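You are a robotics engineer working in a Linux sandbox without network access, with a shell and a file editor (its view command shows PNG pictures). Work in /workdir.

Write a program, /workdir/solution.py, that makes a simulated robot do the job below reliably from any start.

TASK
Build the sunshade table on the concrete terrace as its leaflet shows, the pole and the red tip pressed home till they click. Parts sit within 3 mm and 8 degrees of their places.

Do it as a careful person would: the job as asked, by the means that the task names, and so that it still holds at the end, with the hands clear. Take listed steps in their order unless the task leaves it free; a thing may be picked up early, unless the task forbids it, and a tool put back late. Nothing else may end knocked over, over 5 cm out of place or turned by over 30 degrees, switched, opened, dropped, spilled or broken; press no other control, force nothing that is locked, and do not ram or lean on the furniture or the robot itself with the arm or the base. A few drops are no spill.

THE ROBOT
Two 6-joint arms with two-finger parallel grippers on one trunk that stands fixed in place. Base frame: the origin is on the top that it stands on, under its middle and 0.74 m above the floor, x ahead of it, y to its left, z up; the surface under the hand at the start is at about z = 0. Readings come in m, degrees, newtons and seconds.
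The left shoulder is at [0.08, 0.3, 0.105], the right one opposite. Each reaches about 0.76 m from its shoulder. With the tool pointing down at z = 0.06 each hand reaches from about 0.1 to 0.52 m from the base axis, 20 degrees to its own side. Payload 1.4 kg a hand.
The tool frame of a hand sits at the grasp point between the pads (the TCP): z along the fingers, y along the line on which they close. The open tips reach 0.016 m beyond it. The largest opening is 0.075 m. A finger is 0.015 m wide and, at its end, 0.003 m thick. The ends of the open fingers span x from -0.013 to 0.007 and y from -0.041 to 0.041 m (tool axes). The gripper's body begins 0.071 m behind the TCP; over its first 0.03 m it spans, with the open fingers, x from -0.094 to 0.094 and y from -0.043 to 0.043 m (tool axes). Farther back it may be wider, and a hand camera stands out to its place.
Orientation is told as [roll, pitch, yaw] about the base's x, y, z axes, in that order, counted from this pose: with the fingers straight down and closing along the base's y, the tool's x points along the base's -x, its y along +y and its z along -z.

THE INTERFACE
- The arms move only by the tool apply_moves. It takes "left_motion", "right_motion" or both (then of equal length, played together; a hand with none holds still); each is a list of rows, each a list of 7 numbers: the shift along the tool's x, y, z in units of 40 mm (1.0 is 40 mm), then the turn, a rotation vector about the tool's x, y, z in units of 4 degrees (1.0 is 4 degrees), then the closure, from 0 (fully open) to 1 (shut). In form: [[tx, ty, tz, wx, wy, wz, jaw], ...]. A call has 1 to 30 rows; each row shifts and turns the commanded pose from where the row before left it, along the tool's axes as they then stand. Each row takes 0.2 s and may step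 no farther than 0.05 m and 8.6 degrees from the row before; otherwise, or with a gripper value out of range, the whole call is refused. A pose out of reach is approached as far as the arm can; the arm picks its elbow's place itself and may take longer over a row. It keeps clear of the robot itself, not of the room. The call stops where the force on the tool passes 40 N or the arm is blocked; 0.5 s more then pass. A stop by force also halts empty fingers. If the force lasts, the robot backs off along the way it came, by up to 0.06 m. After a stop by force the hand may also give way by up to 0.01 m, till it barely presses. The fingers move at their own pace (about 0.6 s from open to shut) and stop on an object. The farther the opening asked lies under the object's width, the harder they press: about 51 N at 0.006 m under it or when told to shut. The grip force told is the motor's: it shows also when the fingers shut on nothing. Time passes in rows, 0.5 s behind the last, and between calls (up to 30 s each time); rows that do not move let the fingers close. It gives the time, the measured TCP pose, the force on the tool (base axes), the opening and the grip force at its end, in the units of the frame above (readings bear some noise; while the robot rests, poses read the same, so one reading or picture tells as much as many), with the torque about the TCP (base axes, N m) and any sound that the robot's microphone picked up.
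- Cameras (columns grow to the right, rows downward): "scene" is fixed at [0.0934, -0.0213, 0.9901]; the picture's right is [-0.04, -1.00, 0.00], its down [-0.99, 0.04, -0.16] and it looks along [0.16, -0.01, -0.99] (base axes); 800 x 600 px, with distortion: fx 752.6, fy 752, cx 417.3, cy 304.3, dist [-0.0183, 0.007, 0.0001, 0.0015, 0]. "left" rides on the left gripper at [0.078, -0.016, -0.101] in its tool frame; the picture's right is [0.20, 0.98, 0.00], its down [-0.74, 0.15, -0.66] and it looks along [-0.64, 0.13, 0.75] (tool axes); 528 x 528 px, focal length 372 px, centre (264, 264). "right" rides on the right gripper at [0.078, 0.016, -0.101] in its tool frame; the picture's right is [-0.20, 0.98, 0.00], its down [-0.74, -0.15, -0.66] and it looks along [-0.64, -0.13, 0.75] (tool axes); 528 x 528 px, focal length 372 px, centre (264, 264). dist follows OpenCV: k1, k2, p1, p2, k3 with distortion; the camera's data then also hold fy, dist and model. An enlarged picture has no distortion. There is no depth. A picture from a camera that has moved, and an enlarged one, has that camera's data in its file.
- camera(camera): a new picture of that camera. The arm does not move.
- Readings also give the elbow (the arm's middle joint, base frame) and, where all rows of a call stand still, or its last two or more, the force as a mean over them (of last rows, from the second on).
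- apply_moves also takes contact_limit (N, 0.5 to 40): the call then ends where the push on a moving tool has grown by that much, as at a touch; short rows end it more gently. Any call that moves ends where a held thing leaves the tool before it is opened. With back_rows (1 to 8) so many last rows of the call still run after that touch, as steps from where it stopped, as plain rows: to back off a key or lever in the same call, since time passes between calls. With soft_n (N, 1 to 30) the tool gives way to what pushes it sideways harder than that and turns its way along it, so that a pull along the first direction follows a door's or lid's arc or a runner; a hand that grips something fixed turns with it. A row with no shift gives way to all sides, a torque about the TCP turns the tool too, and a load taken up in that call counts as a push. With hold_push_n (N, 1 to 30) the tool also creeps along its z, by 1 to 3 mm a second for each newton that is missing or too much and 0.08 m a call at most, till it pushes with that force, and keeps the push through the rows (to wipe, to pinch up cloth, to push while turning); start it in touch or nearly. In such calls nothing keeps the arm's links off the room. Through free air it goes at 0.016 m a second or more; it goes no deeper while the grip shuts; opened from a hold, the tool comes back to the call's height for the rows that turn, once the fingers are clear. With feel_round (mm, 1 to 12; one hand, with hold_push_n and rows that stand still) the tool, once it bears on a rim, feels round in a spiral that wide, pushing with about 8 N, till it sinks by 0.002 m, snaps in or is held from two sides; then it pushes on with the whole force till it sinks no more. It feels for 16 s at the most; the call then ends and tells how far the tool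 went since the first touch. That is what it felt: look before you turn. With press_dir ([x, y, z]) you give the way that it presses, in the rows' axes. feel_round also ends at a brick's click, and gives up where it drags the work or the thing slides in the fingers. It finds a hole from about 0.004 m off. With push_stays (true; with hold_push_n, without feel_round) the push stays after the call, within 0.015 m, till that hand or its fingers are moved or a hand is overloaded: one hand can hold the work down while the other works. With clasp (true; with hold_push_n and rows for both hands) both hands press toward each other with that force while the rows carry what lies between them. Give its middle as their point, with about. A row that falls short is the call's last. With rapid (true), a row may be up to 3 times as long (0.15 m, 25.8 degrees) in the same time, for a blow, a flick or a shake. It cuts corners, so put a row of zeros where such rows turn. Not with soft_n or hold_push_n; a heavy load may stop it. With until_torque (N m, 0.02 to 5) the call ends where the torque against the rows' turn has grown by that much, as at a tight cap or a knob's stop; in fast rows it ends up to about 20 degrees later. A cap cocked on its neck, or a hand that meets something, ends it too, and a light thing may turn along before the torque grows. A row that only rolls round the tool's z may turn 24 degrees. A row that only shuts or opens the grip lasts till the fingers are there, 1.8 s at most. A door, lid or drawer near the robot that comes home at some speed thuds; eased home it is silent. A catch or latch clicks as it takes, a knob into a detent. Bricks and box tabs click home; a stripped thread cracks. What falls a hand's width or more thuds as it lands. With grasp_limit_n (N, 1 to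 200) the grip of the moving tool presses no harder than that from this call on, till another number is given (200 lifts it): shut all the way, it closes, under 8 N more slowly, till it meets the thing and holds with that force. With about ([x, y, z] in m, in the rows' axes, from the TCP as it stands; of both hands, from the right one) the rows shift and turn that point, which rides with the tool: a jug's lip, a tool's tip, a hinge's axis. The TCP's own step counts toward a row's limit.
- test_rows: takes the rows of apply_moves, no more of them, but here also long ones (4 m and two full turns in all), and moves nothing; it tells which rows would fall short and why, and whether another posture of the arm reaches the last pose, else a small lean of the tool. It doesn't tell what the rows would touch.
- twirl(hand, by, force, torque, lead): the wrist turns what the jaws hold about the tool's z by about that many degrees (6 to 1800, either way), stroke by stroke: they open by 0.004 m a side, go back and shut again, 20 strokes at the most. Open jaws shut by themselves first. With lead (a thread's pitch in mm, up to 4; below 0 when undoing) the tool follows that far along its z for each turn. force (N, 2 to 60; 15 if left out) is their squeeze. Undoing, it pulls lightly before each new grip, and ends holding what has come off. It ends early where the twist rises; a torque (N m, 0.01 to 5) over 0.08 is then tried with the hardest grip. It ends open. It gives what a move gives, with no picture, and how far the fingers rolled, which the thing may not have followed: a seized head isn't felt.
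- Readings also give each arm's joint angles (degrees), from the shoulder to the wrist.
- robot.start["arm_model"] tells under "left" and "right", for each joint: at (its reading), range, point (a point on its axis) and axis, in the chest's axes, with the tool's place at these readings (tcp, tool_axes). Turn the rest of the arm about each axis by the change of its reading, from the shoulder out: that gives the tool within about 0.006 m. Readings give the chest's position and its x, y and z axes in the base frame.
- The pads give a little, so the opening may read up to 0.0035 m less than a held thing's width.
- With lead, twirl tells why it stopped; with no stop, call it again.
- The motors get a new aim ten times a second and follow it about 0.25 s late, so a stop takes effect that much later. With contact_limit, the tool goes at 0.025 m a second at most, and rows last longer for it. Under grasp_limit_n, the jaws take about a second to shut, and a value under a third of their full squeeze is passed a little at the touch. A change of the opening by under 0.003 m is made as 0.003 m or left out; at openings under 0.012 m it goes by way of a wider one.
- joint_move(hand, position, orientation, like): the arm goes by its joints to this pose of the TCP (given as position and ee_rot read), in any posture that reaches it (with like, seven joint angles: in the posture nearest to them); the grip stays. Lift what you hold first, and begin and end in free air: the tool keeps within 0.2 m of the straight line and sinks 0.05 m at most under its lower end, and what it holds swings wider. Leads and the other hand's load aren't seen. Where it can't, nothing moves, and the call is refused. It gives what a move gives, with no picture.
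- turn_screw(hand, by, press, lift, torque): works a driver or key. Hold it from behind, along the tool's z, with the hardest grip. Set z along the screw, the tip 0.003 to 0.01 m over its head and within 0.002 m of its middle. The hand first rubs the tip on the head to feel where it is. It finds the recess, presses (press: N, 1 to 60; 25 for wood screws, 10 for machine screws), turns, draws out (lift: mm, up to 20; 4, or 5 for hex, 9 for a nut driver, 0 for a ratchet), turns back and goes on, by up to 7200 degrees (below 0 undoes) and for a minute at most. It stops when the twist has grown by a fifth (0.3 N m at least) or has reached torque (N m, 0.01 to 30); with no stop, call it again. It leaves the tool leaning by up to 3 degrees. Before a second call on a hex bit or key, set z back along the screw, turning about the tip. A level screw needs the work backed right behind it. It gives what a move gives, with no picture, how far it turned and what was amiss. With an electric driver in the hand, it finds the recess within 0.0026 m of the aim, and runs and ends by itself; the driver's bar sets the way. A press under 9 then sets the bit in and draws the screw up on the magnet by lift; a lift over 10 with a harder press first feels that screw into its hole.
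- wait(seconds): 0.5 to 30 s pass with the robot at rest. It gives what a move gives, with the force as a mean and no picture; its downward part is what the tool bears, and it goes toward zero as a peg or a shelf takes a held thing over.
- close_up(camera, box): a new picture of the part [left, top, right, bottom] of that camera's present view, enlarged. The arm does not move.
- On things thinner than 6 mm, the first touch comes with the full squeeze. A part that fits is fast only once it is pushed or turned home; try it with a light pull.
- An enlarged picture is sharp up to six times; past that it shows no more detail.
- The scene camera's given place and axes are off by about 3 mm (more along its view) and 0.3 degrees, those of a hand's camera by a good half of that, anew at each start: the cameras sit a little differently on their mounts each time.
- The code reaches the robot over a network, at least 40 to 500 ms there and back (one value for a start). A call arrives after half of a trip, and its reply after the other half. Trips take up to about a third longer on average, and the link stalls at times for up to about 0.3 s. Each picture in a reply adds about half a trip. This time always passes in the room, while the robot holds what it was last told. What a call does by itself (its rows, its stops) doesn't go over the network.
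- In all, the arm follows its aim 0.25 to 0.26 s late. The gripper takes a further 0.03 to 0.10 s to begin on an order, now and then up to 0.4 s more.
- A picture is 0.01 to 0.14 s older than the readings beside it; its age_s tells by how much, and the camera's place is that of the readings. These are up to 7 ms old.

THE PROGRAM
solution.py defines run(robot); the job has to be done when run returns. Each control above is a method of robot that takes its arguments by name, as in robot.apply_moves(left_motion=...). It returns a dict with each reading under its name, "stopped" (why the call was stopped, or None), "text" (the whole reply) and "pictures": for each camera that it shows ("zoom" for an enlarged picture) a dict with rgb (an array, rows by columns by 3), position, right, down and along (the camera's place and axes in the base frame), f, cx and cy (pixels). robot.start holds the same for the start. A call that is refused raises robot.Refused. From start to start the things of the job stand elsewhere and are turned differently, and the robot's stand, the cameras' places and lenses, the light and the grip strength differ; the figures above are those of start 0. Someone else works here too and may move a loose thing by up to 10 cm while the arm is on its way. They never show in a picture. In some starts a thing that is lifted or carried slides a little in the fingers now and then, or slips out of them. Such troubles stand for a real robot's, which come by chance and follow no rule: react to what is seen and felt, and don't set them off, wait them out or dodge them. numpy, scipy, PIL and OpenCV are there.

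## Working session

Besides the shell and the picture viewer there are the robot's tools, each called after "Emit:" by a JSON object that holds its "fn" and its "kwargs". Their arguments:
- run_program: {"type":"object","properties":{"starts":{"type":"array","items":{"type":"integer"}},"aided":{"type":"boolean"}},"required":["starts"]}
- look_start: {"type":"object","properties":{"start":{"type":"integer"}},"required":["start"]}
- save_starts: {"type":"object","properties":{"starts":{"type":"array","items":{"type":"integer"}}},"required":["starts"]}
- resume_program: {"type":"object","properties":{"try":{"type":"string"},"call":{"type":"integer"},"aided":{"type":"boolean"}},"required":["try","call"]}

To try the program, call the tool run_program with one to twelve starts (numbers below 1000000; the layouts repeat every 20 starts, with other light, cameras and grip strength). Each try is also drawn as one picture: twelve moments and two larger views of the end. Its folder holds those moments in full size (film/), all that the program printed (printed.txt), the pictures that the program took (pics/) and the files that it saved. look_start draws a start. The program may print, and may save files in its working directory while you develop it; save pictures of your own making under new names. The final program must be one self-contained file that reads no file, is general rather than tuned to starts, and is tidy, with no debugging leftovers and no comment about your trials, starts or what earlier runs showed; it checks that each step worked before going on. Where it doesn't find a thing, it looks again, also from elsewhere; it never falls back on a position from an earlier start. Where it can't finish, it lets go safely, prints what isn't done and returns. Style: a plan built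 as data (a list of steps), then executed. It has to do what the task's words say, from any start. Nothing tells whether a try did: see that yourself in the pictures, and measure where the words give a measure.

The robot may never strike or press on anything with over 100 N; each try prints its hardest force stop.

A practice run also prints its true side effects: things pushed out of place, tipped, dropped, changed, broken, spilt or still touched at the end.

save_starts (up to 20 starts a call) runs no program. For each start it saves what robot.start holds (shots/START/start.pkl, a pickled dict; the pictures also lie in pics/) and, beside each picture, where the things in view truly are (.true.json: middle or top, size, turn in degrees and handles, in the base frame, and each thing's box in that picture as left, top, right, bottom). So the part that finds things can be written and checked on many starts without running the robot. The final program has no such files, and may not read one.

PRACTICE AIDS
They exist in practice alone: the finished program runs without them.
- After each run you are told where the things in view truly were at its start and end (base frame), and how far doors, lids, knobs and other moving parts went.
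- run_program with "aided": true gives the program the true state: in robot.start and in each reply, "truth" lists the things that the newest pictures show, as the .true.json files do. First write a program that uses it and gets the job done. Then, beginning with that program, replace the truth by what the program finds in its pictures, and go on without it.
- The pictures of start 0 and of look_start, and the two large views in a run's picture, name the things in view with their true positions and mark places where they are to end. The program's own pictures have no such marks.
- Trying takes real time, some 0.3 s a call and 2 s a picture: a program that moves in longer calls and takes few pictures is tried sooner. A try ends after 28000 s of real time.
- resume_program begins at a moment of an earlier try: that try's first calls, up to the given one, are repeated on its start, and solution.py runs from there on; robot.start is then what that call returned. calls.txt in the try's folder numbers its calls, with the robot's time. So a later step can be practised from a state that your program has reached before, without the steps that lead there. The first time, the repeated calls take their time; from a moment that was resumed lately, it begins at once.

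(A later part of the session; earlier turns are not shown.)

```bash
cd /workdir && ls && wc -l src/* && cat src/00_head* src/10_math* src/20_shapes* src/25_kit*
```

```text
build.py
dev
pics
runs
shots
solution.py
src
start0
view
    23 src/00_head.py
    87 src/10_math.py
   136 src/20_shapes.py
   131 src/25_kit.py
   212 src/30_vision.py
    70 src/40_chain.py
   259 src/42_arm.py
   107 src/50_room.py
   181 src/60_setup.py
   144 src/65_find.py
   180 src/70_grasp.py
   152 src/75_sight.py
   253 src/80_build.py
  1935 total
"""Builds the toy sunshade table on its terrace, step by step as the leaflet shows.

Everything is measured in pictures: the scene camera finds the things, the hand cameras
calibrate the arms on the terrace and line each part up with its seat.  Lengths are in
metres and angles in radians unless a name says otherwise.
"""
from collections import namedtuple
from contextlib import suppress

import cv2
import numpy as np
from scipy.optimize import least_squares
from scipy.spatial.transform import Rotation

MM = 1e-3
DEG = np.pi / 180
HANDS = ('left', 'right')
EX, EY, EZ = np.eye(3)


class Trouble(Exception):
    """An attempt at a step did not work."""


# ---------------------------------------------------------------- poses

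def norm(v):
    return np.linalg.norm(v, axis=-1)


def unit(v):
    return v / (norm(v)[..., None] + 1e-12)


def turn(vector):
    return Rotation.from_rotvec(vector).as_matrix()


def turn_of(matrix):
    return Rotation.from_matrix(matrix).as_rotvec()


def about(axis, angle):
    """Rotations about the x (0), y (1) or z (2) axis."""
    i, j = (axis + 1) % 3, (axis + 2) % 3
    out = np.zeros(np.shape(angle) + (3, 3))
    out[..., axis, axis] = 1
    out[..., i, i] = out[..., j, j] = np.cos(angle)
    out[..., j, i] = np.sin(angle)
    out[..., i, j] = -np.sin(angle)
    return out


def pose(rotation=np.eye(3), place=(0, 0, 0)):
    shape = np.broadcast_shapes(np.shape(rotation)[:-2], np.shape(place)[:-1])
    out = np.zeros(shape + (4, 4))
    out[..., :3, :3], out[..., :3, 3], out[..., 3, 3] = rotation, place, 1
    return out


def shift(x=0.0, y=0.0, z=0.0):
    return pose(place=np.stack(np.broadcast_arrays(x, y, z), -1))


def spin(angle):
    return pose(about(2, angle))


def twist(x):
    return pose(turn(x[..., 3:]), x[..., :3])


def inverse(frame):
    back = np.swapaxes(frame[..., :3, :3], -1, -2)
    return pose(back, -(back @ frame[..., :3, 3:])[..., 0])


def carry(frame, points):
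    """Points (n, 3) given in a frame, or in each of many frames, in the parent's axes."""
    return points @ np.swapaxes(frame[..., :3, :3], -1, -2) + frame[..., None, :3, 3]


def aligning(a, b):
    """The smallest rotation that takes direction a to direction b."""
    axis = np.cross(a, b)
    return turn(unit(axis) * np.arctan2(norm(axis), np.dot(a, b)))


def heading(v):
    return np.arctan2(v[..., 1], v[..., 0])


def wrap(angle, period=2 * np.pi):
    return (angle + period / 2) % period - period / 2


def combine(*values):
    """All combinations of the given values, as one flat array for each."""
    return [a.ravel() for a in np.meshgrid(*values, indexing='ij')]


def tool_reading(reply, hand):
    tilt = Rotation.from_euler('xyz', reply[hand + '_ee_rot'], degrees=True).as_matrix()
    return pose(tilt @ about(1, np.pi), reply[hand + '_position'])


def camera_reading(picture):
    axes = np.column_stack([picture[k] for k in ('right', 'down', 'along')])
    return pose(turn(turn_of(axes)), picture['position'])


# ---------------------------------------------------------------- shapes
# An edge is a row: point, direction, and 1 for a thin dark line or 0 for a step in colour.

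def segment(a, b, spacing, thin=0):
    a, b = np.asarray(a, float), np.asarray(b, float)
    n = max(2, int(norm(b - a) / spacing))
    along = (np.arange(n)[:, None] + 0.5) / n
    return np.c_[a + along * (b - a), np.tile(unit(b - a), (n, 1)), np.full(n, thin)]


def loop(corners, spacing, thin=0):
    return np.vstack([segment(a, b, spacing, thin) for a, b in zip(corners, np.roll(corners, -1, 0))])


def circle(radius, z, y=0.0, spacing=2.5 * MM):
    n = int(np.clip(2 * np.pi * radius / spacing, 8, 48))
    c, s = np.cos(np.arange(n) * 2 * np.pi / n), np.sin(np.arange(n) * 2 * np.pi / n)
    return np.c_[radius * c, y + radius * s, np.full(n, z), -s, c, np.zeros((n, 2))]


class Box:
    """A block between two corners (mm); its upper rim and any marks show as edges."""

    colours = ()

    def __init__(self, low, high, spacing=4, marks=()):
        self.low, self.high = np.array(low) * MM, np.array(high) * MM
        (x0, y0, _), (x1, y1, z) = self.low, self.high
        rim = loop([(x0, y0, z), (x1, y0, z), (x1, y1, z), (x0, y1, z)], spacing * MM)
        self.fixed_edges = np.vstack([rim, *marks])
        self.skin = np.transpose(combine(*zip(self.low, self.high)))

    def distance(self, points):
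        out = np.maximum(self.low - points, points - self.high)
        return norm(np.maximum(out, 0)) + np.minimum(out.max(-1), 0)

    def inside(self, points, depth):
        return np.maximum(self.low - points, points - self.high).max(-1) < -depth

    def edges(self, eye):
        return self.fixed_edges


class Lathe:
    """A round thing on its z axis; its profile and the rings that show are (radius, height) in mm.

    colours are (name, from, to) bands of height.  With star, it has that polygon as its lowest rim.
    """

    def __init__(self, profile, rings=(), colours=(), star=None):
        self.profile = np.array(profile) * MM
        self.radius, self.height = self.profile.max(0)
        self.low = np.array([-self.radius, -self.radius, 0])
        self.high = np.array([self.radius, self.radius, self.height])
        self.border = np.vstack([(0, 0), self.profile, (0, self.height)])
        self.sides = list(zip(self.profile[:-1], self.profile[1:]))
        rims = [circle(*ring, spacing=1.5 * MM) for ring in np.array(rings or profile) * MM]
        if star is not None:
            rims.append(loop(np.array(star) * MM, 3 * MM))
            self.sides = self.sides[-1:]
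        self.fixed_edges = np.vstack(rims)
        spacing = max(3 * MM, self.radius / 6)
        nodes = np.vstack([segment((*a, 0), (*b, 0), spacing)[:, :2]
                           for a, b in zip(self.border[:-1], self.border[1:])])
        self.skin = np.vstack([circle(r, z, spacing=spacing)[:, :3] for r, z in nodes])
        self.colours = [(name, self.skin[(self.skin[:, 2] >= a * MM) & (self.skin[:, 2] <= b * MM)])
                        for name, a, b in colours]

    def width(self, z):
        return 2 * np.interp(z, self.profile[:, 1], self.profile[:, 0], left=-1, right=-1)

    def distance(self, points):
        r, z = np.hypot(points[..., 0], points[..., 1]), points[..., 2]
        nearest = np.inf
        for (r0, z0), (dr, dz) in zip(self.border, np.diff(self.border, axis=0)):
            t = np.clip(((r - r0) * dr + (z - z0) * dz) / (dr * dr + dz * dz), 0, 1)
            nearest = np.minimum(nearest, np.hypot(r - r0 - t * dr, z - z0 - t * dz))
        return np.where(2 * r < self.width(z), -nearest, nearest)

    def inside(self, points, depth):
        return self.distance(points) < -depth

    def edges(self, eye):
        out = [self.fixed_edges]
        for (r0, z0), (r1, z1) in self.sides:
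            if z1 - z0 < 2 * MM:
                continue
            ratio = (r0 + (r1 - r0) * (eye[2] - z0) / (z1 - z0)) / (norm(eye[:2]) + 1e-9)
            for sign in (-1, 1) if abs(ratio) < 1 else ():
                way = about(2, heading(eye) + sign * np.arccos(ratio))[:, 0]
                out.append(segment(r0 * way + z0 * EZ, r1 * way + z1 * EZ, 1.5 * MM))
        return np.vstack(out)


class Thing:
    """A shape at a pose in the base frame."""

    def __init__(self, name, shape, frame=None):
        self.name, self.shape, self.pose = name, shape, frame

    @property
    def middle(self):
        return carry(self.pose, (self.shape.low + self.shape.high)[None] / 2)[0]

    def gap(self, centres, radii, weights=1, limit=60 * MM):
        """The least weighted clearance, up to a limit, of each set of balls from this thing."""
        local = carry(inverse(self.pose), centres)
        gaps = np.maximum(self.shape.low - local, local - self.shape.high).max(-1) - radii
        near = gaps < limit
        gaps[near] = self.shape.distance(local[near]) - np.broadcast_to(radii, near.shape)[near]
        return np.minimum((gaps * weights).min(-1), limit)

    def hides(self, eye, points):
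        local = carry(inverse(self.pose), np.vstack([eye, points]))
        rays = local[1:] - local[0] + 1e-12
        ends = (np.array([self.shape.low, self.shape.high])[:, None] - local[0]) / rays
        first, last = np.maximum(ends.min(0).max(1), 0), np.minimum(ends.max(0).min(1), 1)
        hit = first < last
        along = first[hit, None] + (last - first)[hit, None] * np.linspace(0.02, 0.98, 20)
        hit[hit] = self.shape.inside(local[0] + along[..., None] * rays[hit, None], 0.15 * MM).any(1)
        return hit


class Balls:
    """Balls (rows of centre and radius) that stand for an arm."""

    def __init__(self, balls):
        self.centres, self.radii = balls[:, :3], balls[:, 3]

    def hides(self, eye, points):
        to, rays = self.centres - eye, points - eye
        along = np.clip(rays @ to.T / (rays ** 2).sum(1)[:, None], 0, 1)
        miss = norm(along[..., None] * rays[:, None] - to)
        return (miss < self.radii)[:, norm(to) > self.radii + 8 * MM].any(1)


# ---------------------------------------------------------------- the kit
# The terrace and what stands about it are given in the frame of the site: on the table
# under the terrace's middle, x toward the leaflet, y along the work board.

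COLOURS = {  # hue and its spread in degrees, least and most saturation
    'yellow': (46, 10, 0.56, 2), 'white': (0, 400, -0.02, 0.3), 'wood': (36, 12, 0.33, 0.85), 'blue': (207, 25, 0.25, 2),
    'pink': (339, 17, 0.26, 0.8), 'lavender': (305, 80, 0.008, 0.22), 'red': (4, 15, 0.52, 2)}
SURFACES = ('table', 'board', 'terrace')
DECK = 24 * MM
POLE_TOP = 157 * MM
WELL = 48 * MM
POINTS = 9
BORE = 4.45


def terrace_marks():
    lines = [segment((x, -67 * MM, DECK), (x, 67 * MM, DECK), 4 * MM, 1) for x in np.arange(-40, 41, 20) * MM]
    lines += [segment((-52 * MM, y, DECK), (52 * MM, y, DECK), 4 * MM, 1) for y in np.arange(-50, 51, 20) * MM]
    lines, rims = np.vstack(lines), []
    for y, radius in (-WELL, 13.7 * MM), (0, 5.8 * MM), (WELL, 13.7 * MM):
        lines = lines[np.hypot(lines[:, 0], lines[:, 1] - y) > radius + 3 * MM]
        rims.append(circle(radius, DECK, y))
    return rims + [lines]


def canopy(radius, notch_height, shoulder, height, colour):
    angles = np.arange(2 * POINTS) * np.pi / POINTS
    radii = np.tile([radius, 0.87 * radius], POINTS)
    star = np.c_[radii * np.cos(angles), radii * np.sin(angles), np.tile([0.7, notch_height], POINTS)]
    return Lathe([(radius, 0.5), (0.87 * radius, notch_height - 0.3), (8, shoulder), (8, height)],
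                 [(8, shoulder), (8, height), (BORE, height)], [(colour, 3, height + 1)], star)


def tube(radius, height, colour):
    rings = [(r, z) for r in (BORE, radius) for z in (0, height)]
    return Lathe([(radius, 0), (radius, height)], rings, [(colour, -1, height + 1)])


TERRACE = Box((-55, -70, 6), (55, 70, 24), marks=terrace_marks())
BOARD = Box((-110, -300, 0), (130, 300, 6), 10)
STAND = Box((35, 222, 6), (75, 262, 24))
PEG = Lathe([(3.5, 0), (3.5, 10)])
PEGS = (-50, 135, 6), (-50, 205, 6), (50, 150, 6)
BOARD_COLOUR = np.array([186, 186, 172])
TABLE = Box((-2000, -2000, -50), (2000, 2000, 0), 1000)
WALL = Box((370, -2000, 0), (500, 2000, 2000), 1000)
POOLSIDE = Box((-90, -800, 0), (200, -480, 95), 1000)
OTHER_LEAFLET = Box((130, -1200, 0), (500, -440, 280), 1000)
LEAFLET = Box((0, -210, -3), (305, 210, 0), 8)
LEAFLET_ROOM = Box((-5, -220, -15), (312, 220, 4), 1000)
LEAFLET_SLOPE = 60 * DEG
CLUTTER = Box((140, -500, 0), (700, 500, 60), 1000)
FOOT_PLATE = Box((-45, -125, 0), (45, 125, 22), 1000)
BOOM = Box((-300, -55, 0), (55, 55, 1000), 1000)


# holds: (height on the part's axis, place along the fingers) in mm, best first.  squeeze: grip force in N.
# leans: the tilts in degrees at which it can rest.  period: the turn in degrees after which it looks the same.
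# two_way: both ends are alike.  holder: where the board keeps it, in mm.
Kind = namedtuple('Kind', 'name shape holds squeeze leans period two_way holder', defaults=(10, False, None))

STOOL = Kind('stool', Lathe([(10.9, 0), (12, 1.2), (12, 28.9), (14, 29), (14, 35.5), (12.5, 37)],
                   [(12, 1.2), (12, 28.9), (14, 29), (13.6, 36.3)], [('white', -1, 27), ('yellow', 29.5, 38)]),
             [(33, 7), (33, 10), (14, 7)], 20, (0, 86, 180))
POLE = Kind('bamboo pole', Lathe([(3, 0), (4, 1), (4, 146), (3, 147)], colours=[('wood', -1, 148)]),
            [(134, 5), (110, 13)], 40, (90,), two_way=True, holder=(55, 242, 10))
SHORT_SLEEVE = Kind('short blue sleeve', tube(8, 30, 'blue'), [(21, 7), (21, 11), (21, 13)], 12, (0, 90), two_way=True)
LONG_SLEEVE = Kind('long pink sleeve', tube(8, 50, 'pink'), [(40, 7), (38, 11), (38, 13)], 12, (0, 90), two_way=True)
TABLE_TOP = Kind('round table top', tube(27.8, 8, 'wood'), [(4, 10), (6, 13)], 20, (0,), two_way=True, holder=(50, 150, 11))
LARGE_CANOPY = Kind('large canopy', canopy(64, 3.4, 25.4, 42, 'lavender'), [(37, 9), (38, 12)], 12, (0,), 360 // POINTS)
SMALL_CANOPY = Kind('small canopy', canopy(34, 2, 13, 28, 'pink'), [(23, 9), (24, 12)], 12, (0,), 360 // POINTS)
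TIP = Kind('red tip', Lathe([(7, 0), (7, 15), (3.9, 20), (1, 21)], [(4.3, 0), (7, 0), (7, 15), (3.9, 20)], [('red', -1, 22)]),
           [(11, 12), (9, 13), (8, 15)], 20, (0, 90))


class Part(Thing):
    """A part of the kit; seat is its pose on the terrace once it is built in."""

    def __init__(self, kind):
        super().__init__(kind.name, kind.shape)
        self.kind, self.seat, self.clicked = kind, None, False

    @property
    def pivot(self):
        """The frame that it rocks about: at its foot if it stands, else at its middle."""
        return self.pose if self.pose[2, 2] > 0.7 else pose(self.pose[:3, :3], self.middle)

    @property
    def size(self):
        return norm(self.shape.high - self.shape.low)

    def resting(self):
        """Its poses at rest on the level z = 0, with its middle over the origin."""
        frames = []
        for lean in self.kind.leans:
            turns = np.arange(0, 180 if self.kind.two_way else 360, 10) if lean % 180 else np.zeros(1)
            turns = np.arange(0, self.kind.period, 4) if self.kind.period > 10 else turns
            leaning = pose(about(1, lean * DEG)) @ shift(z=-self.shape.height / 2)
            frames += list(shift(z=-carry(leaning, self.shape.skin)[:, 2].min()) @ spin(turns * DEG) @ leaning)
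        return np.array(frames)

    def leeway(self, shift_mm, tilt_deg):
        """Play for a fit: shifts along the base's axes, tilts and, for a canopy, its turn."""
        return [play([self], self.pivot, 0, (tilt_deg, tilt_deg, 4 * (self.kind.period > 10))),
                play([self], pose(place=self.middle), shift_mm, 0)]

    def rockings(self):
        """Its pose, and that pose tilted a little every way."""
        tilt, way = combine(np.array([3.5, 7]) * DEG, np.arange(0, 360, 45) * DEG)
        rocked = self.pivot @ spin(way) @ pose(about(1, tilt)) @ spin(-way)
        return [self.pose, *(rocked @ inverse(self.pivot) @ self.pose)]


# ---------------------------------------------------------------- the plan
# seat: y and z of the part's foot on the terrace, in mm.  mouth: the foot's height when the fit begins.
# on_pole: it goes over the pole, not into the terrace.  press: it has to be pressed till it clicks.

Step = namedtuple('Step', 'name kind seat mouth on_pole press', defaults=(False, False))

PLAN = [
    Step('stool into the left well', STOOL, (48, 10.5), 24),
    Step('stool into the right well', STOOL, (-48, 10.5), 24),
    Step('pole into the terrace', POLE, (0, 10), 24, press=True),
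    Step('short sleeve onto the pole', SHORT_SLEEVE, (0, 24), 157, on_pole=True),
    Step('table top onto the pole', TABLE_TOP, (0, 54), 157, on_pole=True),
    Step('long sleeve onto the pole', LONG_SLEEVE, (0, 62), 157, on_pole=True),
    Step('large canopy onto the pole', LARGE_CANOPY, (0, 88), 133, on_pole=True),
    Step('small canopy onto the pole', SMALL_CANOPY, (0, 118), 145, on_pole=True),
    Step('red tip onto the pole', TIP, (0, 147.5), 157, on_pole=True, press=True),
]
```

```bash
cd /workdir && cat src/40_chain* src/42_arm*
```

```text
# ---------------------------------------------------------------- arms

class Chain:
    """An arm's kinematics.  Joints: azimuth, three pitches, side swing and roll."""

    def __init__(self, start, hand):
        model, used = start['arm_model'][hand], [0, 1, 3, 4, 5, 6]
        chest = pose(np.transpose(start['chest axes']), start['chest position'])
        point = carry(chest, np.array(model['point'])[used])
        axis = np.array(model['axis'])[used] @ chest[:3, :3].T
        tool = chest @ pose(turn(turn_of(np.transpose(model['tool_axes']))), model['tcp'])
        wrist = point[4] + axis[4] * np.dot(point[5] - point[4], axis[4])
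        self.foot = np.r_[point[0, :2], point[1, 2]]
        self.ledge = norm(point[1] - self.foot)
        self.links = norm(np.diff([point[1], point[2], point[3], wrist], axis=0))
        self.reach = (tool[:3, 3] - wrist) @ tool[:3, :3] * [1, 0, 1]
        self.home = self.joints(tool)
        sense = np.sign((self.jacobian(self.home)[3:].T * axis).sum(1))
        travel = (np.array(model['range']) - np.array(model['at'])[:, None])[used] * DEG
        self.low, self.high = np.sort(self.home[:, None] + sense[:, None] * travel).T
        self.low[[2, 5]], self.high[5] = (12 * DEG, -112 * DEG), 112 * DEG

    def frames(self, q):
        """Frames at the shoulder, elbow, forearm's end, wrist and TCP, each with z along its link."""
        plane = about(2, q[..., 0])
        place, out = self.foot + plane[..., 0] * self.ledge, []
        for i, length in enumerate(self.links):
            axes = plane @ about(1, q[..., 1:i + 2].sum(-1))
            out.append(pose(axes, place))
            place = place + axes[..., 2] * length
        axes = axes @ about(0, q[..., 4])
        out.append(pose(axes, place))
        axes = axes @ about(2, q[..., 5])
        return out + [pose(axes, place + axes @ self.reach)]

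    def tool(self, q):
        return self.frames(q)[-1]

    def joints(self, tool):
        """The joint angles for tool poses; the elbow is straight where they lie too far."""
        wrist = tool[..., :3, 3] - tool[..., :3, :3] @ self.reach - self.foot
        azimuth = heading(wrist)
        axes = about(2, -azimuth) @ tool[..., :3, :3]
        side = -np.arcsin(np.clip(axes[..., 1, 2], -1, 1))
        pitch = np.arctan2(axes[..., 0, 2], axes[..., 2, 2]) % (2 * np.pi)
        roll = np.arctan2(axes[..., 1, 0], axes[..., 1, 1])
        a, b, c = self.links
        out = norm(wrist[..., :2]) - self.ledge - c * np.sin(pitch)
        up = wrist[..., 2] - c * np.cos(pitch)
        elbow = np.arccos(np.clip((out ** 2 + up ** 2 - a * a - b * b) / (2 * a * b), -1, 1))
        lean = np.arctan2(out, up) - np.arctan2(b * np.sin(elbow), a + b * np.cos(elbow))
        return np.stack([azimuth, lean, elbow, pitch - lean - elbow, side, roll], -1)

    def jacobian(self, q):
        shoulder, elbow, forearm, wrist, tool = self.frames(q)
        axes = np.array([EZ] + [shoulder[:3, 1]] * 3 + [wrist[:3, 0], wrist[:3, 2]])
        points = np.array([self.foot] + [f[:3, 3] for f in (shoulder, elbow, forearm, wrist, wrist)])
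        return np.vstack([np.cross(axes, tool[:3, 3] - points).T, axes.T])

    def slack(self, q):
        """How far the joint that is nearest to an end of its range lies from it."""
        return np.minimum(q - self.low, self.high - q).min(-1)

    def usable(self, q, care=1):
        """Whether postures keep off the joints' ends and off the arm's own axis, where it swings about."""
        wrist = self.frames(q)[3][..., :2, 3] - self.foot[:2]
        spare = np.minimum.reduce([self.slack(q), q[..., 1] + 52 * DEG, 77 * DEG - abs(q[..., 4])])
        return (spare > care * 7 * DEG) & (norm(wrist) > 0.085 + care * 0.015)


def ball_row(a, b, radius, spacing):
    """Balls from a to b, all in mm."""
    n = int(np.ceil(norm(np.subtract(b, a)) / spacing)) + 1
    return np.c_[np.linspace(a, b, n), np.full(n, radius)] * MM


JAW = 75 * MM
FINGER = np.vstack([ball_row((back + r, r, z), (front - r, r, z), r, 1.5 * r + 3) for z, back, front, r in (
    (14, -8, 7, 2), (9, -12, 7, 2.6), (2, -18, 7, 3.4), (-6, -25, 7.5, 4.2), (-16, -34, 8, 5.2),
    (-28, -47, 9, 7), (-41, -68, 9, 9.5), (-57, -96, 10, 13))])
PALM = np.vstack([ball_row((-81, y, -71), (-3, y, -71), 14, 20) for y in (-29, 0, 29)] + [
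    ball_row((-45, 0, -105), (-45, 0, -180), 32, 25), ball_row((-72, 0, -100), (-72, 0, -100), 24, 1),
    ball_row((-10, 0, -125), (66, 0, -116), 10, 13)])
LINKS = (ball_row((0, 0, 70), (0, 0, 264), 40, 45),
         np.vstack([ball_row((-5, 0, -5), (-45, 0, 5), 52, 50), ball_row((-58, 0, 25), (0, 0, 252), 38, 40)]),
         np.vstack([ball_row((0, 0, 30), (0, 0, 30), 38, 1), ball_row((-35, 0, 74), (-62, 0, 74), 36, 30)]))
# The fingers, and their ends most of all, may come closer to the work than the rest of an arm.
NIMBLE = np.r_[np.ones(sum(map(len, LINKS)) + len(PALM) + 1), np.tile(np.where(FINGER[:, 2] > 0, 6, 2.5), 2)]
STIFFNESS = np.array([80, 80, 80, 10, 10, 10])
BACKLASH = 0.14 * DEG
# Expected size of an arm's errors: base pose, joint zeros, camera mount, backlash.
DOUBT = np.r_[np.array([15, 8, 8]) * MM, np.full(3, 1 * DEG), np.array([0.6, 0.5, 0.5, 4, 3, 3]) * DEG,
              np.full(3, 2 * MM), np.full(3, 0.2 * DEG), 0.4]


class Arm:
    """One arm: turns readings into true poses, and true poses into rows."""

    def __init__(self, robot, hand):
        self.robot, self.hand, self.chain = robot, hand, Chain(robot.start, hand)
        self.aim = self.reading = tool_reading(robot.start, hand)
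        self.bracket = inverse(self.reading) @ camera_reading(robot.start['pictures'][hand])
        self.q = self.chain.joints(self.reading)
        self.column = ball_row((0, 0, -60), (0, 0, 5), 58, 70) + np.r_[self.chain.foot, 0]
        self.lag, self.closure, self.width, self.wrench = 0.0, 0.0, JAW, np.zeros(6)
        self.held, self.in_hand, self.clicked = None, None, False
        self.white, self.sightings, self.drift = np.ones(3), [], np.eye(4)
        self.believe(np.zeros(len(DOUBT)))

    def believe(self, errors):
        self.errors, self.base = errors, twist(errors[:6])
        self.offsets, self.mount = errors[6:12], self.bracket @ twist(errors[12:18])

    def calibrate(self, camera, pivot, covariance):
        """Adds a camera pose measured round a pivot, and fits the arm's errors to all such."""
        noise = np.diag(np.r_[np.full(3, 0.4 * MM), np.full(3, 0.08 * DEG)] ** 2)
        weight = np.linalg.cholesky(np.linalg.inv(covariance + noise)).T
        self.sightings.append((self.q, self.lag, camera, pivot, weight))
        q, lag, camera, pivot, weight = map(np.array, zip(*self.sightings))

        def misfit(x):
            self.believe(x * DOUBT)
            off = inverse(pivot) @ self.tool_at(q, lag) @ self.mount @ inverse(camera) @ pivot
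            return np.r_[(weight @ np.c_[off[:, :3, 3], turn_of(off[:, :3, :3])][..., None]).ravel(), x]

        self.drift = np.eye(4)
        self.believe(DOUBT * least_squares(misfit, self.errors / DOUBT, loss='soft_l1', f_scale=2, max_nfev=12).x)

    def frames(self, q, lag=0.0):
        q = q + self.offsets + np.multiply.outer(lag * (1 + self.errors[18]), np.eye(6)[0])
        return [self.drift @ self.base @ frame for frame in self.chain.frames(q)]

    def tool_at(self, q, lag=0.0):
        return self.frames(q, lag)[-1]

    @property
    def tool(self):
        return self.tool_at(self.q, self.lag)

    def solve(self, tool):
        return self.chain.joints(inverse(self.drift @ self.base) @ tool) - self.offsets

    def balls(self, q, width, load=np.zeros((0, 3))):
        """Centres and radii of balls round the arm, and round a load's points in the tool's frame."""
        frames, finger = self.frames(q), FINGER + [0, width / 2, 0, 0]
        camera = np.r_[self.mount[:3, 3] - 13 * MM * self.mount[:3, 2], 20 * MM]
        hand = np.vstack([PALM, camera, finger, finger * [1, -1, 1, 1], np.c_[load, np.zeros(len(load))]])
        groups = [*zip(frames, LINKS), (frames[-1], hand)]
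        return (np.concatenate([carry(frame, balls[:, :3]) for frame, balls in groups], -2),
                np.concatenate([balls[:, 3] for _, balls in groups]))

    def load(self):
        return carry(self.in_hand, self.held.shape.skin) if self.held else np.zeros((0, 3))

    def body(self, q=None):
        centres, radii = self.balls(self.q if q is None else q, self.width)
        return Balls(np.vstack([np.c_[centres, radii], self.column]))

    def note(self, reading):
        q = self.chain.joints(reading)
        self.lag = np.clip(self.lag + self.q[0] - q[0], -BACKLASH, BACKLASH)
        self.reading, self.q = reading, q
        if self.held:
            self.held.pose = self.tool @ self.in_hand

    def hold(self, thing):
        self.held, self.in_hand = thing, inverse(self.tool) @ thing.pose

    def look(self, point=None, span=None):
        """A picture from the hand's camera once it is still, enlarged round a point if one is given."""
        for _ in range(3):
            before, whole = self.reading, View(self.robot.start['pictures'][self.hand], self.tool @ self.mount)
            picture = photograph(self.robot, self.hand, whole, point, span)
            self.note(camera_reading(picture) @ inverse(self.bracket))
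            if norm((self.reading - before)[:3, 3]) < 0.8 * MM and abs(self.reading - before).max() < 0.5 * DEG:
                break
        return View(picture, self.tool @ self.mount, self.white)

    def trust(self, view):
        """Takes a fitted view of its own camera as the truth about where the hand is just now."""
        self.drift = view.pose @ inverse(self.tool @ self.mount) @ self.drift

    def send(self, aims, **options):
        """Plays rows that lead the commanded pose through the aims, which are in the readings' terms."""
        for first in range(0, len(aims), 30):
            path = np.array([self.aim, *aims[first:first + 30]])
            steps = inverse(path[:-1]) @ path[1:]
            rows = np.c_[steps[:, :3, 3] / 0.04, turn_of(steps[:, :3, :3]) / (4 * DEG), np.full(len(steps), self.closure)]
            try:
                reply = self.robot.apply_moves(**{self.hand + '_motion': rows.tolist()}, **options)
            except self.robot.Refused as refusal:
                raise Trouble('the %s arm refused a move: %s' % (self.hand, refusal))
            self.aim, self.width = path[-1], reply[self.hand + '_grip_width']
            self.wrench = np.r_[reply[self.hand + '_wrist_force'], reply[self.hand + '_ft_torque']]
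            self.clicked |= any(sound in reply['text'].lower() for sound in ('click', 'snap'))
            self.note(tool_reading(reply, self.hand))
            heard(reply)  #D
            if reply['stopped'] or 'out of reach' in reply['text']:
                self.aim = self.reading
                raise Trouble('the %s arm was stopped: %s' % (self.hand, reply['stopped'] or 'out of reach'))

    def straight(self, aim, pace=20 * MM):
        """Aims that take the commanded pose straight to the last of them."""
        move, swing = aim[:3, 3] - self.aim[:3, 3], turn_of(self.aim[:3, :3].T @ aim[:3, :3])
        n = 1 + int(max(norm(move) / pace, norm(swing) / (5 * DEG)))
        share = np.arange(1, n + 1)[:, None] / n
        return pose(self.aim[:3, :3] @ turn(share * swing), self.aim[:3, 3] + share * move)

    def nudge(self, move, swing=np.zeros(3), point=np.zeros(3), pace=10 * MM):
        """Shifts the commanded pose and turns it about a point of the tool's frame."""
        pivot = pose(place=carry(self.aim, point[None])[0])
        self.send(self.straight(pivot @ twist(np.r_[move, swing]) @ inverse(pivot) @ self.aim, pace))

    def miss(self, goal, point):
        """What a point of the tool's frame lacks of where a goal pose has it, and the turn that the tool lacks."""
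        return carry(goal - self.tool, point[None])[0], turn_of(goal[:3, :3] @ self.tool[:3, :3].T)

    def settle(self, goal, point=np.zeros(3), across=1.5 * MM, askew=1 * DEG):
        """Goes to a pose through free air, and works off what the soft joints leave of the move."""
        for count in range(7):
            move, swing = self.miss(goal, point)
            if norm(move[:2]) < across and abs(move[2]) < 3 * MM and norm(swing) < askew:
                break
            gain = 0.75 if count else 1
            self.nudge(gain * move, gain * swing * (norm(swing) > 0.7 * askew), point)

    def glide(self, goal, point=np.zeros(3), across=1 * MM, step=6 * MM, snug=False):
        """Goes up or down to a pose in steps, each only while a point of the tool keeps to the plumb line.

        Gives the height that is left: more than a millimetre or so if something is in the way.
        With snug, the held part is in a close fit, and is wriggled where it sticks.
        """
        way = np.sign(self.miss(goal, point)[0][2])
        least, unanswered, waited, pushes = np.inf, 0.0, 0, [5, 3.5, 2.5] * snug
        for _ in range(200):
            move, swing = self.miss(goal, point)
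            left = way * move[2]
            trace('glide', move / MM, swing / DEG, self.wrench[:3])  #D
            if left < least - 0.7 * MM:
                least, unanswered = left, 0.0
            if left < 1 * MM:
                break
            if unanswered > 22 * MM or unanswered > 5 * MM and -way * self.wrench[2] > 4 + way:
                self.relax()
                if left < 3 * MM or not pushes:
                    break
                self.wriggle(point, way * pushes.pop())
                move, unanswered = self.miss(goal, point)[0], 0.0
                log('  wriggled from %.1f to' % (left / MM), move / MM)  #D
                if way * move[2] < left - 1.5 * MM:
                    goal, pushes = shift(*-move[:2]) @ goal, [5, 3.5, 2.5]
                continue
            waited = 0 if norm(move[:2]) < across * (1 + 0.15 * waited) else waited + 1
            advance = 0 if waited else np.clip(left, 1.5 * MM, step)
            unanswered += advance
            self.nudge(np.r_[0.75 * move[:2], way * advance], 0.3 * swing * (norm(swing) > 0.7 * DEG), point)
        return left

    def straining(self, aim, wrenches):
        """Aims, from a given one, at which the soft joints give the tool so much more force and torque."""
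        return self.chain.tool(self.chain.joints(aim) + wrenches @ self.chain.jacobian(self.q) / STIFFNESS)

    def pushing(self, aim, forces, point):
        return self.straining(aim, np.concatenate([forces, np.cross(self.reading[:3, :3] @ point, forces)], -1))

    def relax(self):
        """Takes the strain out of the joints, so that the hand stays put when it comes free."""
        for _ in range(3):
            self.send([self.aim] * 4)
            trace('relax', self.wrench[:3], self.wrench[3:] * 10, self.tool[:3, 3] / MM)  #D
            strained = norm(self.wrench[:3])
            self.send(self.straight(self.straining(self.aim, 0.9 * self.wrench)))
            if strained < 5:
                break

    def wriggle(self, point, push):
        """Pushes a point of the tool up or down with a force that leans every way in turn."""
        beat = np.arange(1, 23)
        lean = 0.65 * abs(push) * np.clip(np.minimum(beat - 1, 22 - beat) / 3, 0, 1)
        forces = np.c_[lean * np.cos(beat * np.pi / 4), lean * np.sin(beat * np.pi / 4), push * np.minimum(beat / 3, 1)]
        self.send(self.pushing(self.aim, forces, point))
        self.relax()

    def press(self, point, most):
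        """Presses a point of the tool straight down, harder and harder till something clicks; tells whether it did."""
        self.relax()
        slack, start = self.aim, self.tool[2, 3]
        for force in np.arange(3, most + 1, 3):
            self.send(self.straight(self.pushing(slack, -force * EZ, point), 4 * MM))
            trace('press', force, self.tool[:3, 3] / MM, self.wrench[:3])  #D
            if self.clicked or self.tool[2, 3] < start - 18 * MM:
                break
        self.relax()
        return self.clicked

    def follow(self, route):
        """Goes through free air by a list of joint angles."""
        qs = np.vstack([np.linspace(a, b, 2 + int(abs(b - a).max() / (0.3 * DEG)))[1:]
                        for a, b in zip(route, route[1:])])
        tools = self.chain.tool(qs)
        steps = inverse(tools[:-1]) @ tools[1:]
        effort = np.maximum(norm(steps[:, :3, 3]) / (28 * MM), norm(turn_of(steps[:, :3, :3])) / (5.5 * DEG))
        effort = np.r_[0, np.cumsum(effort)]
        inner = np.linspace(0, effort[-1], 3 + int(effort[-1]))[1:-1]
        marks = np.r_[inner[0] / 2, inner, (inner[-1] + effort[-1]) / 2]
        self.drift = np.eye(4)
        aims = tools[np.searchsorted(effort, marks)]
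        self.send([*self.straight(aims[0]), *aims[1:], tools[-1]])

    def open(self, width):
        self.held, self.closure = None, np.clip(1 - width / JAW, 0, 1)
        self.send([self.aim])

    def shut(self, force):
        self.closure, self.clicked = 1.0, False
        self.send([self.aim], grasp_limit_n=force)


def photograph(robot, camera, whole, point, span):
    """A camera's picture; with a point, the part of its whole view that spans so much round it."""
    if point is not None:
        half = max(whole.size[0] / 12, 0.5 * span * whole.focal / norm(point - whole.eye))
        half = np.minimum(half * whole.size / whole.size[1], whole.size / 2)
        middle = np.clip(whole.pixels(point), half, whole.size - half)
        box = [int(v) for v in np.r_[middle - half, middle + half]]
        return robot.close_up(camera=camera, box=box)['pictures']['zoom']
    return robot.camera(camera=camera)['pictures'][camera]
```

```bash
cd /workdir && cat src/50_room* src/60_setup*
```

```text
# ---------------------------------------------------------------- planning

LEVER = np.array([0.4, 0.4, 0.35, 0.28, 0.2, 0.1])
SIGHT = unit(np.array([0, -0.38, 1]))


class Room:
    """What the arms have to keep clear of, and ways through it."""

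    def __init__(self, arms):
        self.arms, self.fixed, self.parts, self.bounds = arms, [], [], []
        self.random = np.random.default_rng(0)

    def things(self):
        return self.fixed + [part for part in self.parts if part.pose is not None]

    def blockers(self):
        return self.things() + [arm.body() for arm in self.arms]

    def other(self, arm):
        return self.arms[1 - self.arms.index(arm)]

    def gap(self, arm, q, width=None, load=None, skip=(), close=(), partner=None):
        """The arm's clearance at each of the joint angles q: from things, itself and the other arm.

        close are things that the fingers may all but touch.
        partner is a list of joint angles that the other arm may have; left out, it stays as it is.
        """
        centres, radii = arm.balls(q, arm.width if width is None else width, arm.load() if load is None else load)
        low, high = centres.min((0, 1)), centres.max((0, 1))
        reach = ((low + high)[None, None] / 2, norm(high - low) / 2 + 80 * MM)
        nimble = np.r_[NIMBLE, np.ones(len(radii) - len(NIMBLE))]
        gaps = [thing.gap(centres, radii, nimble if thing in close else 1) for thing in self.things() + self.bounds
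                if thing is not arm.held and thing not in skip and thing.gap(*reach)[0] < 10 * MM]
        coarse = np.flatnonzero((radii > 12 * MM) | (np.arange(len(radii)) % 6 == 0))
        centres, radii = centres[:, coarse], radii[coarse]
        other = self.other(arm)
        for angles in [other.q] if partner is None else partner:
            body = other.body(angles)
            keep = (body.radii > 12 * MM) | (np.arange(len(body.radii)) % 6 == 0)
            gaps.append(apart(centres, radii, body.centres[keep], body.radii[keep]) - 15 * MM)
        upper, hand = len(LINKS[0]), sum(map(len, LINKS))
        for near in (centres[:, :upper], radii[:upper]), (arm.column[:, :3], arm.column[:, 3] + 15 * MM):
            gaps.append(3 * (apart(centres[:, hand:], radii[hand:], *near) - 15 * MM))
        return np.min(gaps, 0)

    def route(self, arm, goal, margin):
        """A list of joint angles that leads the arm to the goal, by two trees that grow together."""
        ends = np.array([arm.q, goal])
        spare = self.gap(arm, ends) - 3 * MM

        def free(a, b):
            q = np.linspace(a, b, 2 + int(norm((b - a) * LEVER) / (10 * MM)))
            need = np.minimum(margin, (spare + 0.15 * norm((q[:, None] - ends) * LEVER)).min(1))
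            return q, np.logical_and.accumulate(self.gap(arm, q) >= need)

        def grow(tree, target):
            near = min(tree, key=lambda way: norm((way[-1] - target) * LEVER))
            q, clear = free(near[-1], target)
            if clear.sum() > 2 or clear.all():
                tree.append(near + [target if clear.all() else q[clear][-2]])
            return clear.all()

        trees = [[ends[0]]], [[ends[1]]]
        low, high = arm.chain.low + 4 * DEG, arm.chain.high - 4 * DEG
        joined = grow(trees[0], goal)
        for count in range(500):
            if joined:
                break
            spread = min(0.05 + 0.004 * count, 0.3) / LEVER
            target = ends[0] + self.random.random() * (goal - ends[0]) + self.random.normal(0, spread)
            grow(trees[count % 2], np.clip(target, low, high))
            joined = grow(trees[1 - count % 2], trees[count % 2][-1][-1])
        if not joined:
            raise Trouble('no free way for the %s arm' % arm.hand)
        way = trees[0][-1] + trees[1][-1][-2::-1]
        for _ in range(25 if len(way) > 2 else 0):
            i, j = np.sort(self.random.choice(len(way) - 1, 2, replace=False))
            a, b = (way[k] + self.random.random() * (way[k + 1] - way[k]) for k in (i, j))
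            if free(a, b)[1].all():
                way = way[:i + 1] + [a, b] + way[j + 1:]
        return way

    def travel(self, arm, goal, margin=18 * MM):
        if abs(goal - arm.q).max() > 1.5 * DEG:
            arm.follow(self.route(arm, goal, margin))

    def outlooks(self, arm, point, distances, margin, partner=None):
        """Free joint angles from which the hand's camera sees a point past the fingers, and its poses."""
        yaw, pitch, side, roll = self.random.uniform((-90, 85, -55, -110), (90, 205, 55, 110), (8000, 4)).T * DEG
        axes = about(2, heading(point - arm.chain.foot) + yaw) @ about(1, pitch) @ about(0, side) @ about(2, roll)
        axes = axes @ arm.mount[:3, :3]
        cameras = pose(axes, point - self.random.uniform(*distances, (len(axes), 1)) * (axes @ SIGHT))
        q = arm.solve(cameras @ inverse(arm.mount))
        keep = np.flatnonzero(arm.chain.usable(q) & (cameras[:, 2, 3] > point[2] + 10 * MM))[:600]
        if len(keep):
            keep = keep[self.gap(arm, q[keep], partner=partner) > margin]
        return q[keep], cameras[keep]


def apart(centres, radii, others, other_radii):
    """The least clearance of each set of balls from other balls."""
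    squares = ((centres ** 2).sum(-1)[..., None] + (others ** 2).sum(-1)[..., None, :]
               - 2 * centres @ np.swapaxes(others, -1, -2))
    return (np.sqrt(np.maximum(squares, 0)) - radii[:, None] - other_radii).min((-2, -1))


# ---------------------------------------------------------------- getting ready

class Bench:
    """The robot at its work place: finds the site, and calibrates cameras and arms on the terrace."""

    def __init__(self, robot):
        self.robot = robot
        self.arms = [Arm(robot, hand) for hand in HANDS]
        self.room = Room(self.arms)
        self.terrace, self.board = Thing('terrace', TERRACE), Thing('board', BOARD)
        self.leaflet = Thing('leaflet', LEAFLET_ROOM)
        picture = robot.start['pictures']['scene']
        self.scene = View(picture, camera_reading(picture))
        self.rests = {}
        self.room.parts = [Part(step.kind) for step in PLAN]

    def look(self, point=None, span=None):
        """A picture from the scene camera, enlarged round a point if one is given."""
        view = View(photograph(self.robot, 'scene', self.scene, point, span), self.scene.pose, self.scene.white)
        if point is None:
            self.scene = view
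        return view

    def find_site(self):
        """Finds board, terrace and leaflet in the last scene picture; tells whether it shows them."""
        view, pair = self.scene, [self.terrace, self.board]
        bodies = [arm.body() for arm in self.arms]
        rough = search([view], pair, shift(0.3) @ spin(np.arange(-75, 76, 3) * DEG),
                       lattice(6 * MM, (0.18, 0.24, 0)), [])[0][1]
        self.terrace.pose = self.board.pose = search([view], pair, rough @ spin(np.arange(-2, 3) * DEG),
                                                     lattice(1.5 * MM, (8 * MM, 8 * MM, 0)), bodies)[0][1]
        fit([view], pair, [play(pair, self.board.pose, (10, 10, 0), (0, 0, 3)), play([view], view.pose, 4, 0.3)],
            pair + bodies)
        site = self.board.pose
        leaning = site @ shift(0.175) @ spin(np.arange(-8, 9) * DEG) @ pose(about(1, -LEAFLET_SLOPE))
        self.leaflet.pose = search([view], [Thing('leaflet', LEAFLET)], leaning,
                                   lattice(3 * MM, (0.04, 0.16, 0), site[:3, :3]), bodies)[0][1]
        self.room.fixed = [self.terrace, self.board, self.leaflet, Thing('table', TABLE, np.eye(4)),
                           Thing('stand', STAND, site), Thing('poolside', POOLSIDE, site),
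                           Thing('other leaflet', OTHER_LEAFLET, site)]
        self.room.fixed += [Thing('peg', PEG, site @ shift(*np.array(at) * MM)) for at in PEGS]
        self.room.fixed += [Thing('foot plate', FOOT_PLATE, pose(place=arm.chain.foot * [1, 0.9, 0]))
                            for arm in self.arms]
        self.room.bounds = [Thing('boom', BOOM, np.eye(4)), Thing('wall', WALL, site)]
        return support([view], self.board, pair + bodies)[0] > 0.5

    def choose_rests(self):
        """Three postures for each arm: each hides little of the table, least of all what those before hide."""
        spots = np.transpose(combine(np.arange(0.12, 0.6, 0.03), np.arange(-0.42, 0.43, 0.03), 0.02))
        spots = np.vstack([spots, *(carry(self.held_by_board(k), k.shape.skin[::25]) for k in (POLE, TABLE_TOP))])
        spots = spots[self.scene.shows(spots, [])]
        for arm in self.arms:
            side = np.sign(arm.chain.foot[1])
            q = np.transpose(combine(side * np.arange(0, 141, 10), (-42, -20, 5, 30), (55, 80, 105, 125), (30, 80), 0, 0)) * DEG
            q = q[arm.chain.usable(q) & (self.room.gap(arm, q, partner=[]) > 35 * MM)]
            wrists = arm.frames(q)[3][:, :3, 3]
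            bother = 1.5 * abs(side * q[:, 0] - 40 * DEG) + 4 * norm(wrists - arm.chain.foot - 0.2 * EZ)
            hidden = np.array([arm.body(angles).hides(self.scene.eye, spots) for angles in q])
            weight, self.rests[arm] = np.exp(-norm(spots - self.terrace.middle) / 0.3), []
            for _ in range(3):
                best = np.argmin(hidden @ weight + bother)
                self.rests[arm].append(q[best])
                weight = weight * np.where(hidden[best], 8, 0.8)

    def rest(self, *arms, choice=0, margin=18 * MM):
        for arm in arms or self.arms:
            self.room.travel(arm, self.rests[arm][choice], margin)

    def whiten(self, view):
        """The colour cast of a view's camera, from the board."""
        spots = np.transpose(combine(np.arange(-100, 121, 20) * MM, np.arange(-290, 291, 20) * MM, 6 * MM))
        spots = carry(self.board.pose, spots)
        x, y = view.pixels(spots[view.shows(spots, self.room.blockers())]).astype(int).T
        return view.rgb[y, x] / BOARD_COLOUR

    def calibrate(self, arm):
        """Looks at the terrace from many sides and fits the arm's errors to what it sees."""
        pair, tried, casts = [self.terrace, self.board], [], []
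        for count in range(16):
            known = len(arm.sightings)
            margin = (22 if known > 1 else 45) * MM
            q, cameras = self.room.outlooks(arm, self.terrace.middle, (0.2, 0.4) if known > 1 else (0.27, 0.33), margin)
            steep = unit(cameras[:, :3, 3] - self.terrace.middle)[:, 2]
            q, steep = q[steep > 0.5], steep[steep > 0.5]
            if not len(q):
                continue
            if known:
                merit = norm((q[:, None] - np.array(tried)) * [1.5, 1, 1, 1, 1, 0.7]).min(1)
            else:
                merit = steep - norm(q[:, 4:]) + self.room.random.normal(0, 0.1 * count, len(q))
            tried.append(q[merit.argmax()])
            self.room.travel(arm, tried[-1], margin)
            view, blockers = arm.look(), self.room.blockers()
            span = (40, 20, 15)[known] * MM if known < 3 else 10 * MM
            swings = self.terrace.pose @ spin(np.arange(-6, 7, 2) * DEG * (1 if known < 2 else 0.3))
            found = search([view], pair, swings, lattice(span / 14, (span, span, span / 5), view.pose[:3, :3]), blockers)
            view.pose = self.terrace.pose @ inverse(found[0][1]) @ view.pose
            fit([view], [self.terrace], [play([view], self.terrace.pose, 10, 3)], blockers, (6, 4, 3))
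            covariance = fit([view], pair, [play([view], self.terrace.pose, 10, 3)], blockers, (5, 3, 2, 2))
            edges, _, seen = support([view], self.terrace, blockers)
            off = inverse(self.terrace.pose) @ arm.tool @ arm.mount @ inverse(view.pose) @ self.terrace.pose  #D
            log('cal', arm.hand, arm.q / DEG, 'edges %.2f %d' % (edges, seen), 'pred', off[:3, 3] / MM, turn_of(off[:3, :3]) / DEG)  #D
            if edges > 0.65 and seen > 150:
                arm.calibrate(view.pose, self.terrace.pose, covariance)
                casts.append(self.whiten(view))
            else:  #D
                snap('cal', [view], pair, blockers)  #D
            if len(arm.sightings) == 9:
                break
        if len(arm.sightings) < 5:
            raise Trouble('the %s camera does not make out the terrace' % arm.hand)
        arm.white = np.median(np.vstack(casts), 0)
        log('errors', arm.errors[:3] / MM, arm.errors[3:12] / DEG, arm.errors[12:15] / MM, arm.errors[15:18] / DEG, arm.errors[18], arm.white)  #D

    def prepare(self):
        for arm in self.arms:
            arm.send(arm.straight(shift(z=65 * MM) @ arm.aim @ pose(about(1, -15 * DEG))))
        for _ in range(2):
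            self.look()
            if self.find_site():
                break
        unknown = [Thing('clutter', CLUTTER, np.eye(4)), Thing('pole', POLE.shape, self.held_by_board(POLE))]
        self.room.bounds += unknown
        self.choose_rests()
        self.rest(margin=40 * MM)
        self.look()
        if not self.find_site():
            raise Trouble('the terrace is not to be seen')
        self.scene.white = np.median(self.whiten(self.scene), 0)
        snap('site', [self.scene], [self.terrace, self.board, Thing('l', LEAFLET, self.leaflet.pose)], self.room.blockers())  #D
        unknown[1].pose = self.held_by_board(POLE)
        self.room.bounds += unknown
        for choice in range(3):
            self.rest(choice=choice, margin=40 * MM)
            if self.follow_terrace():
                break
        self.board.pose = self.terrace.pose
        self.rest(margin=40 * MM)
        for arm in self.arms:
            self.calibrate(arm)
            self.rest(arm)
        del self.room.bounds[-2:]

    def held_by_board(self, kind):
        return self.board.pose @ shift(*np.array(kind.holder) * MM)

    def built(self):
        return [part for part in self.room.parts if part.seat is not None]

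    def ground(self, point):
        """The height of the surface under a point."""
        for slab in self.terrace, self.board:
            x, y, _ = carry(inverse(slab.pose), point[None])[0]
            if slab.shape.low[0] < x < slab.shape.high[0] and slab.shape.low[1] < y < slab.shape.high[1]:
                return slab.shape.high[2]
        return 0.0

    def follow_terrace(self):
        """Finds the terrace anew, with all that is built on it: where it was, or round there in the whole picture."""
        terrace, before = self.terrace, self.terrace.pose
        blockers = [b for b in self.room.blockers() if b is not terrace]
        if self.scene.shows(carry(before, terrace.shape.fixed_edges[:, :3]), blockers).mean() < 0.3:
            return False
        for wide in False, True:
            if wide:
                terrace.pose = search([self.look()], [terrace], before @ spin(np.arange(-40, 41, 2) * DEG),
                                      lattice(3 * MM, (0.12, 0.12, 0)), blockers)[0][1]
            view = self.look(terrace.middle, 0.19)
            terrace.pose = search([view], [terrace], terrace.pose @ spin(np.arange(-3, 4) * DEG),
                                  lattice(1 * MM, (8 * MM, 8 * MM, 0)), blockers)[0][1]
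            fit([view], [terrace], [play([terrace], terrace.pose, (3, 3, 0), (0, 0, 2))], blockers)
            edges, _, seen = support([view], terrace, blockers)
            log('terrace', (inverse(before) @ terrace.pose)[:3, 3] / MM, '%.1f deg %.2f %d' % (heading((inverse(before) @ terrace.pose)[:, 0]) / DEG, edges, seen))  #D
            if edges > 0.5 and seen > 60:
                for part in self.built():
                    part.pose = terrace.pose @ part.seat
                return True
            snap('terrace', [view], [terrace], blockers)  #D
        terrace.pose = before
        return False
```

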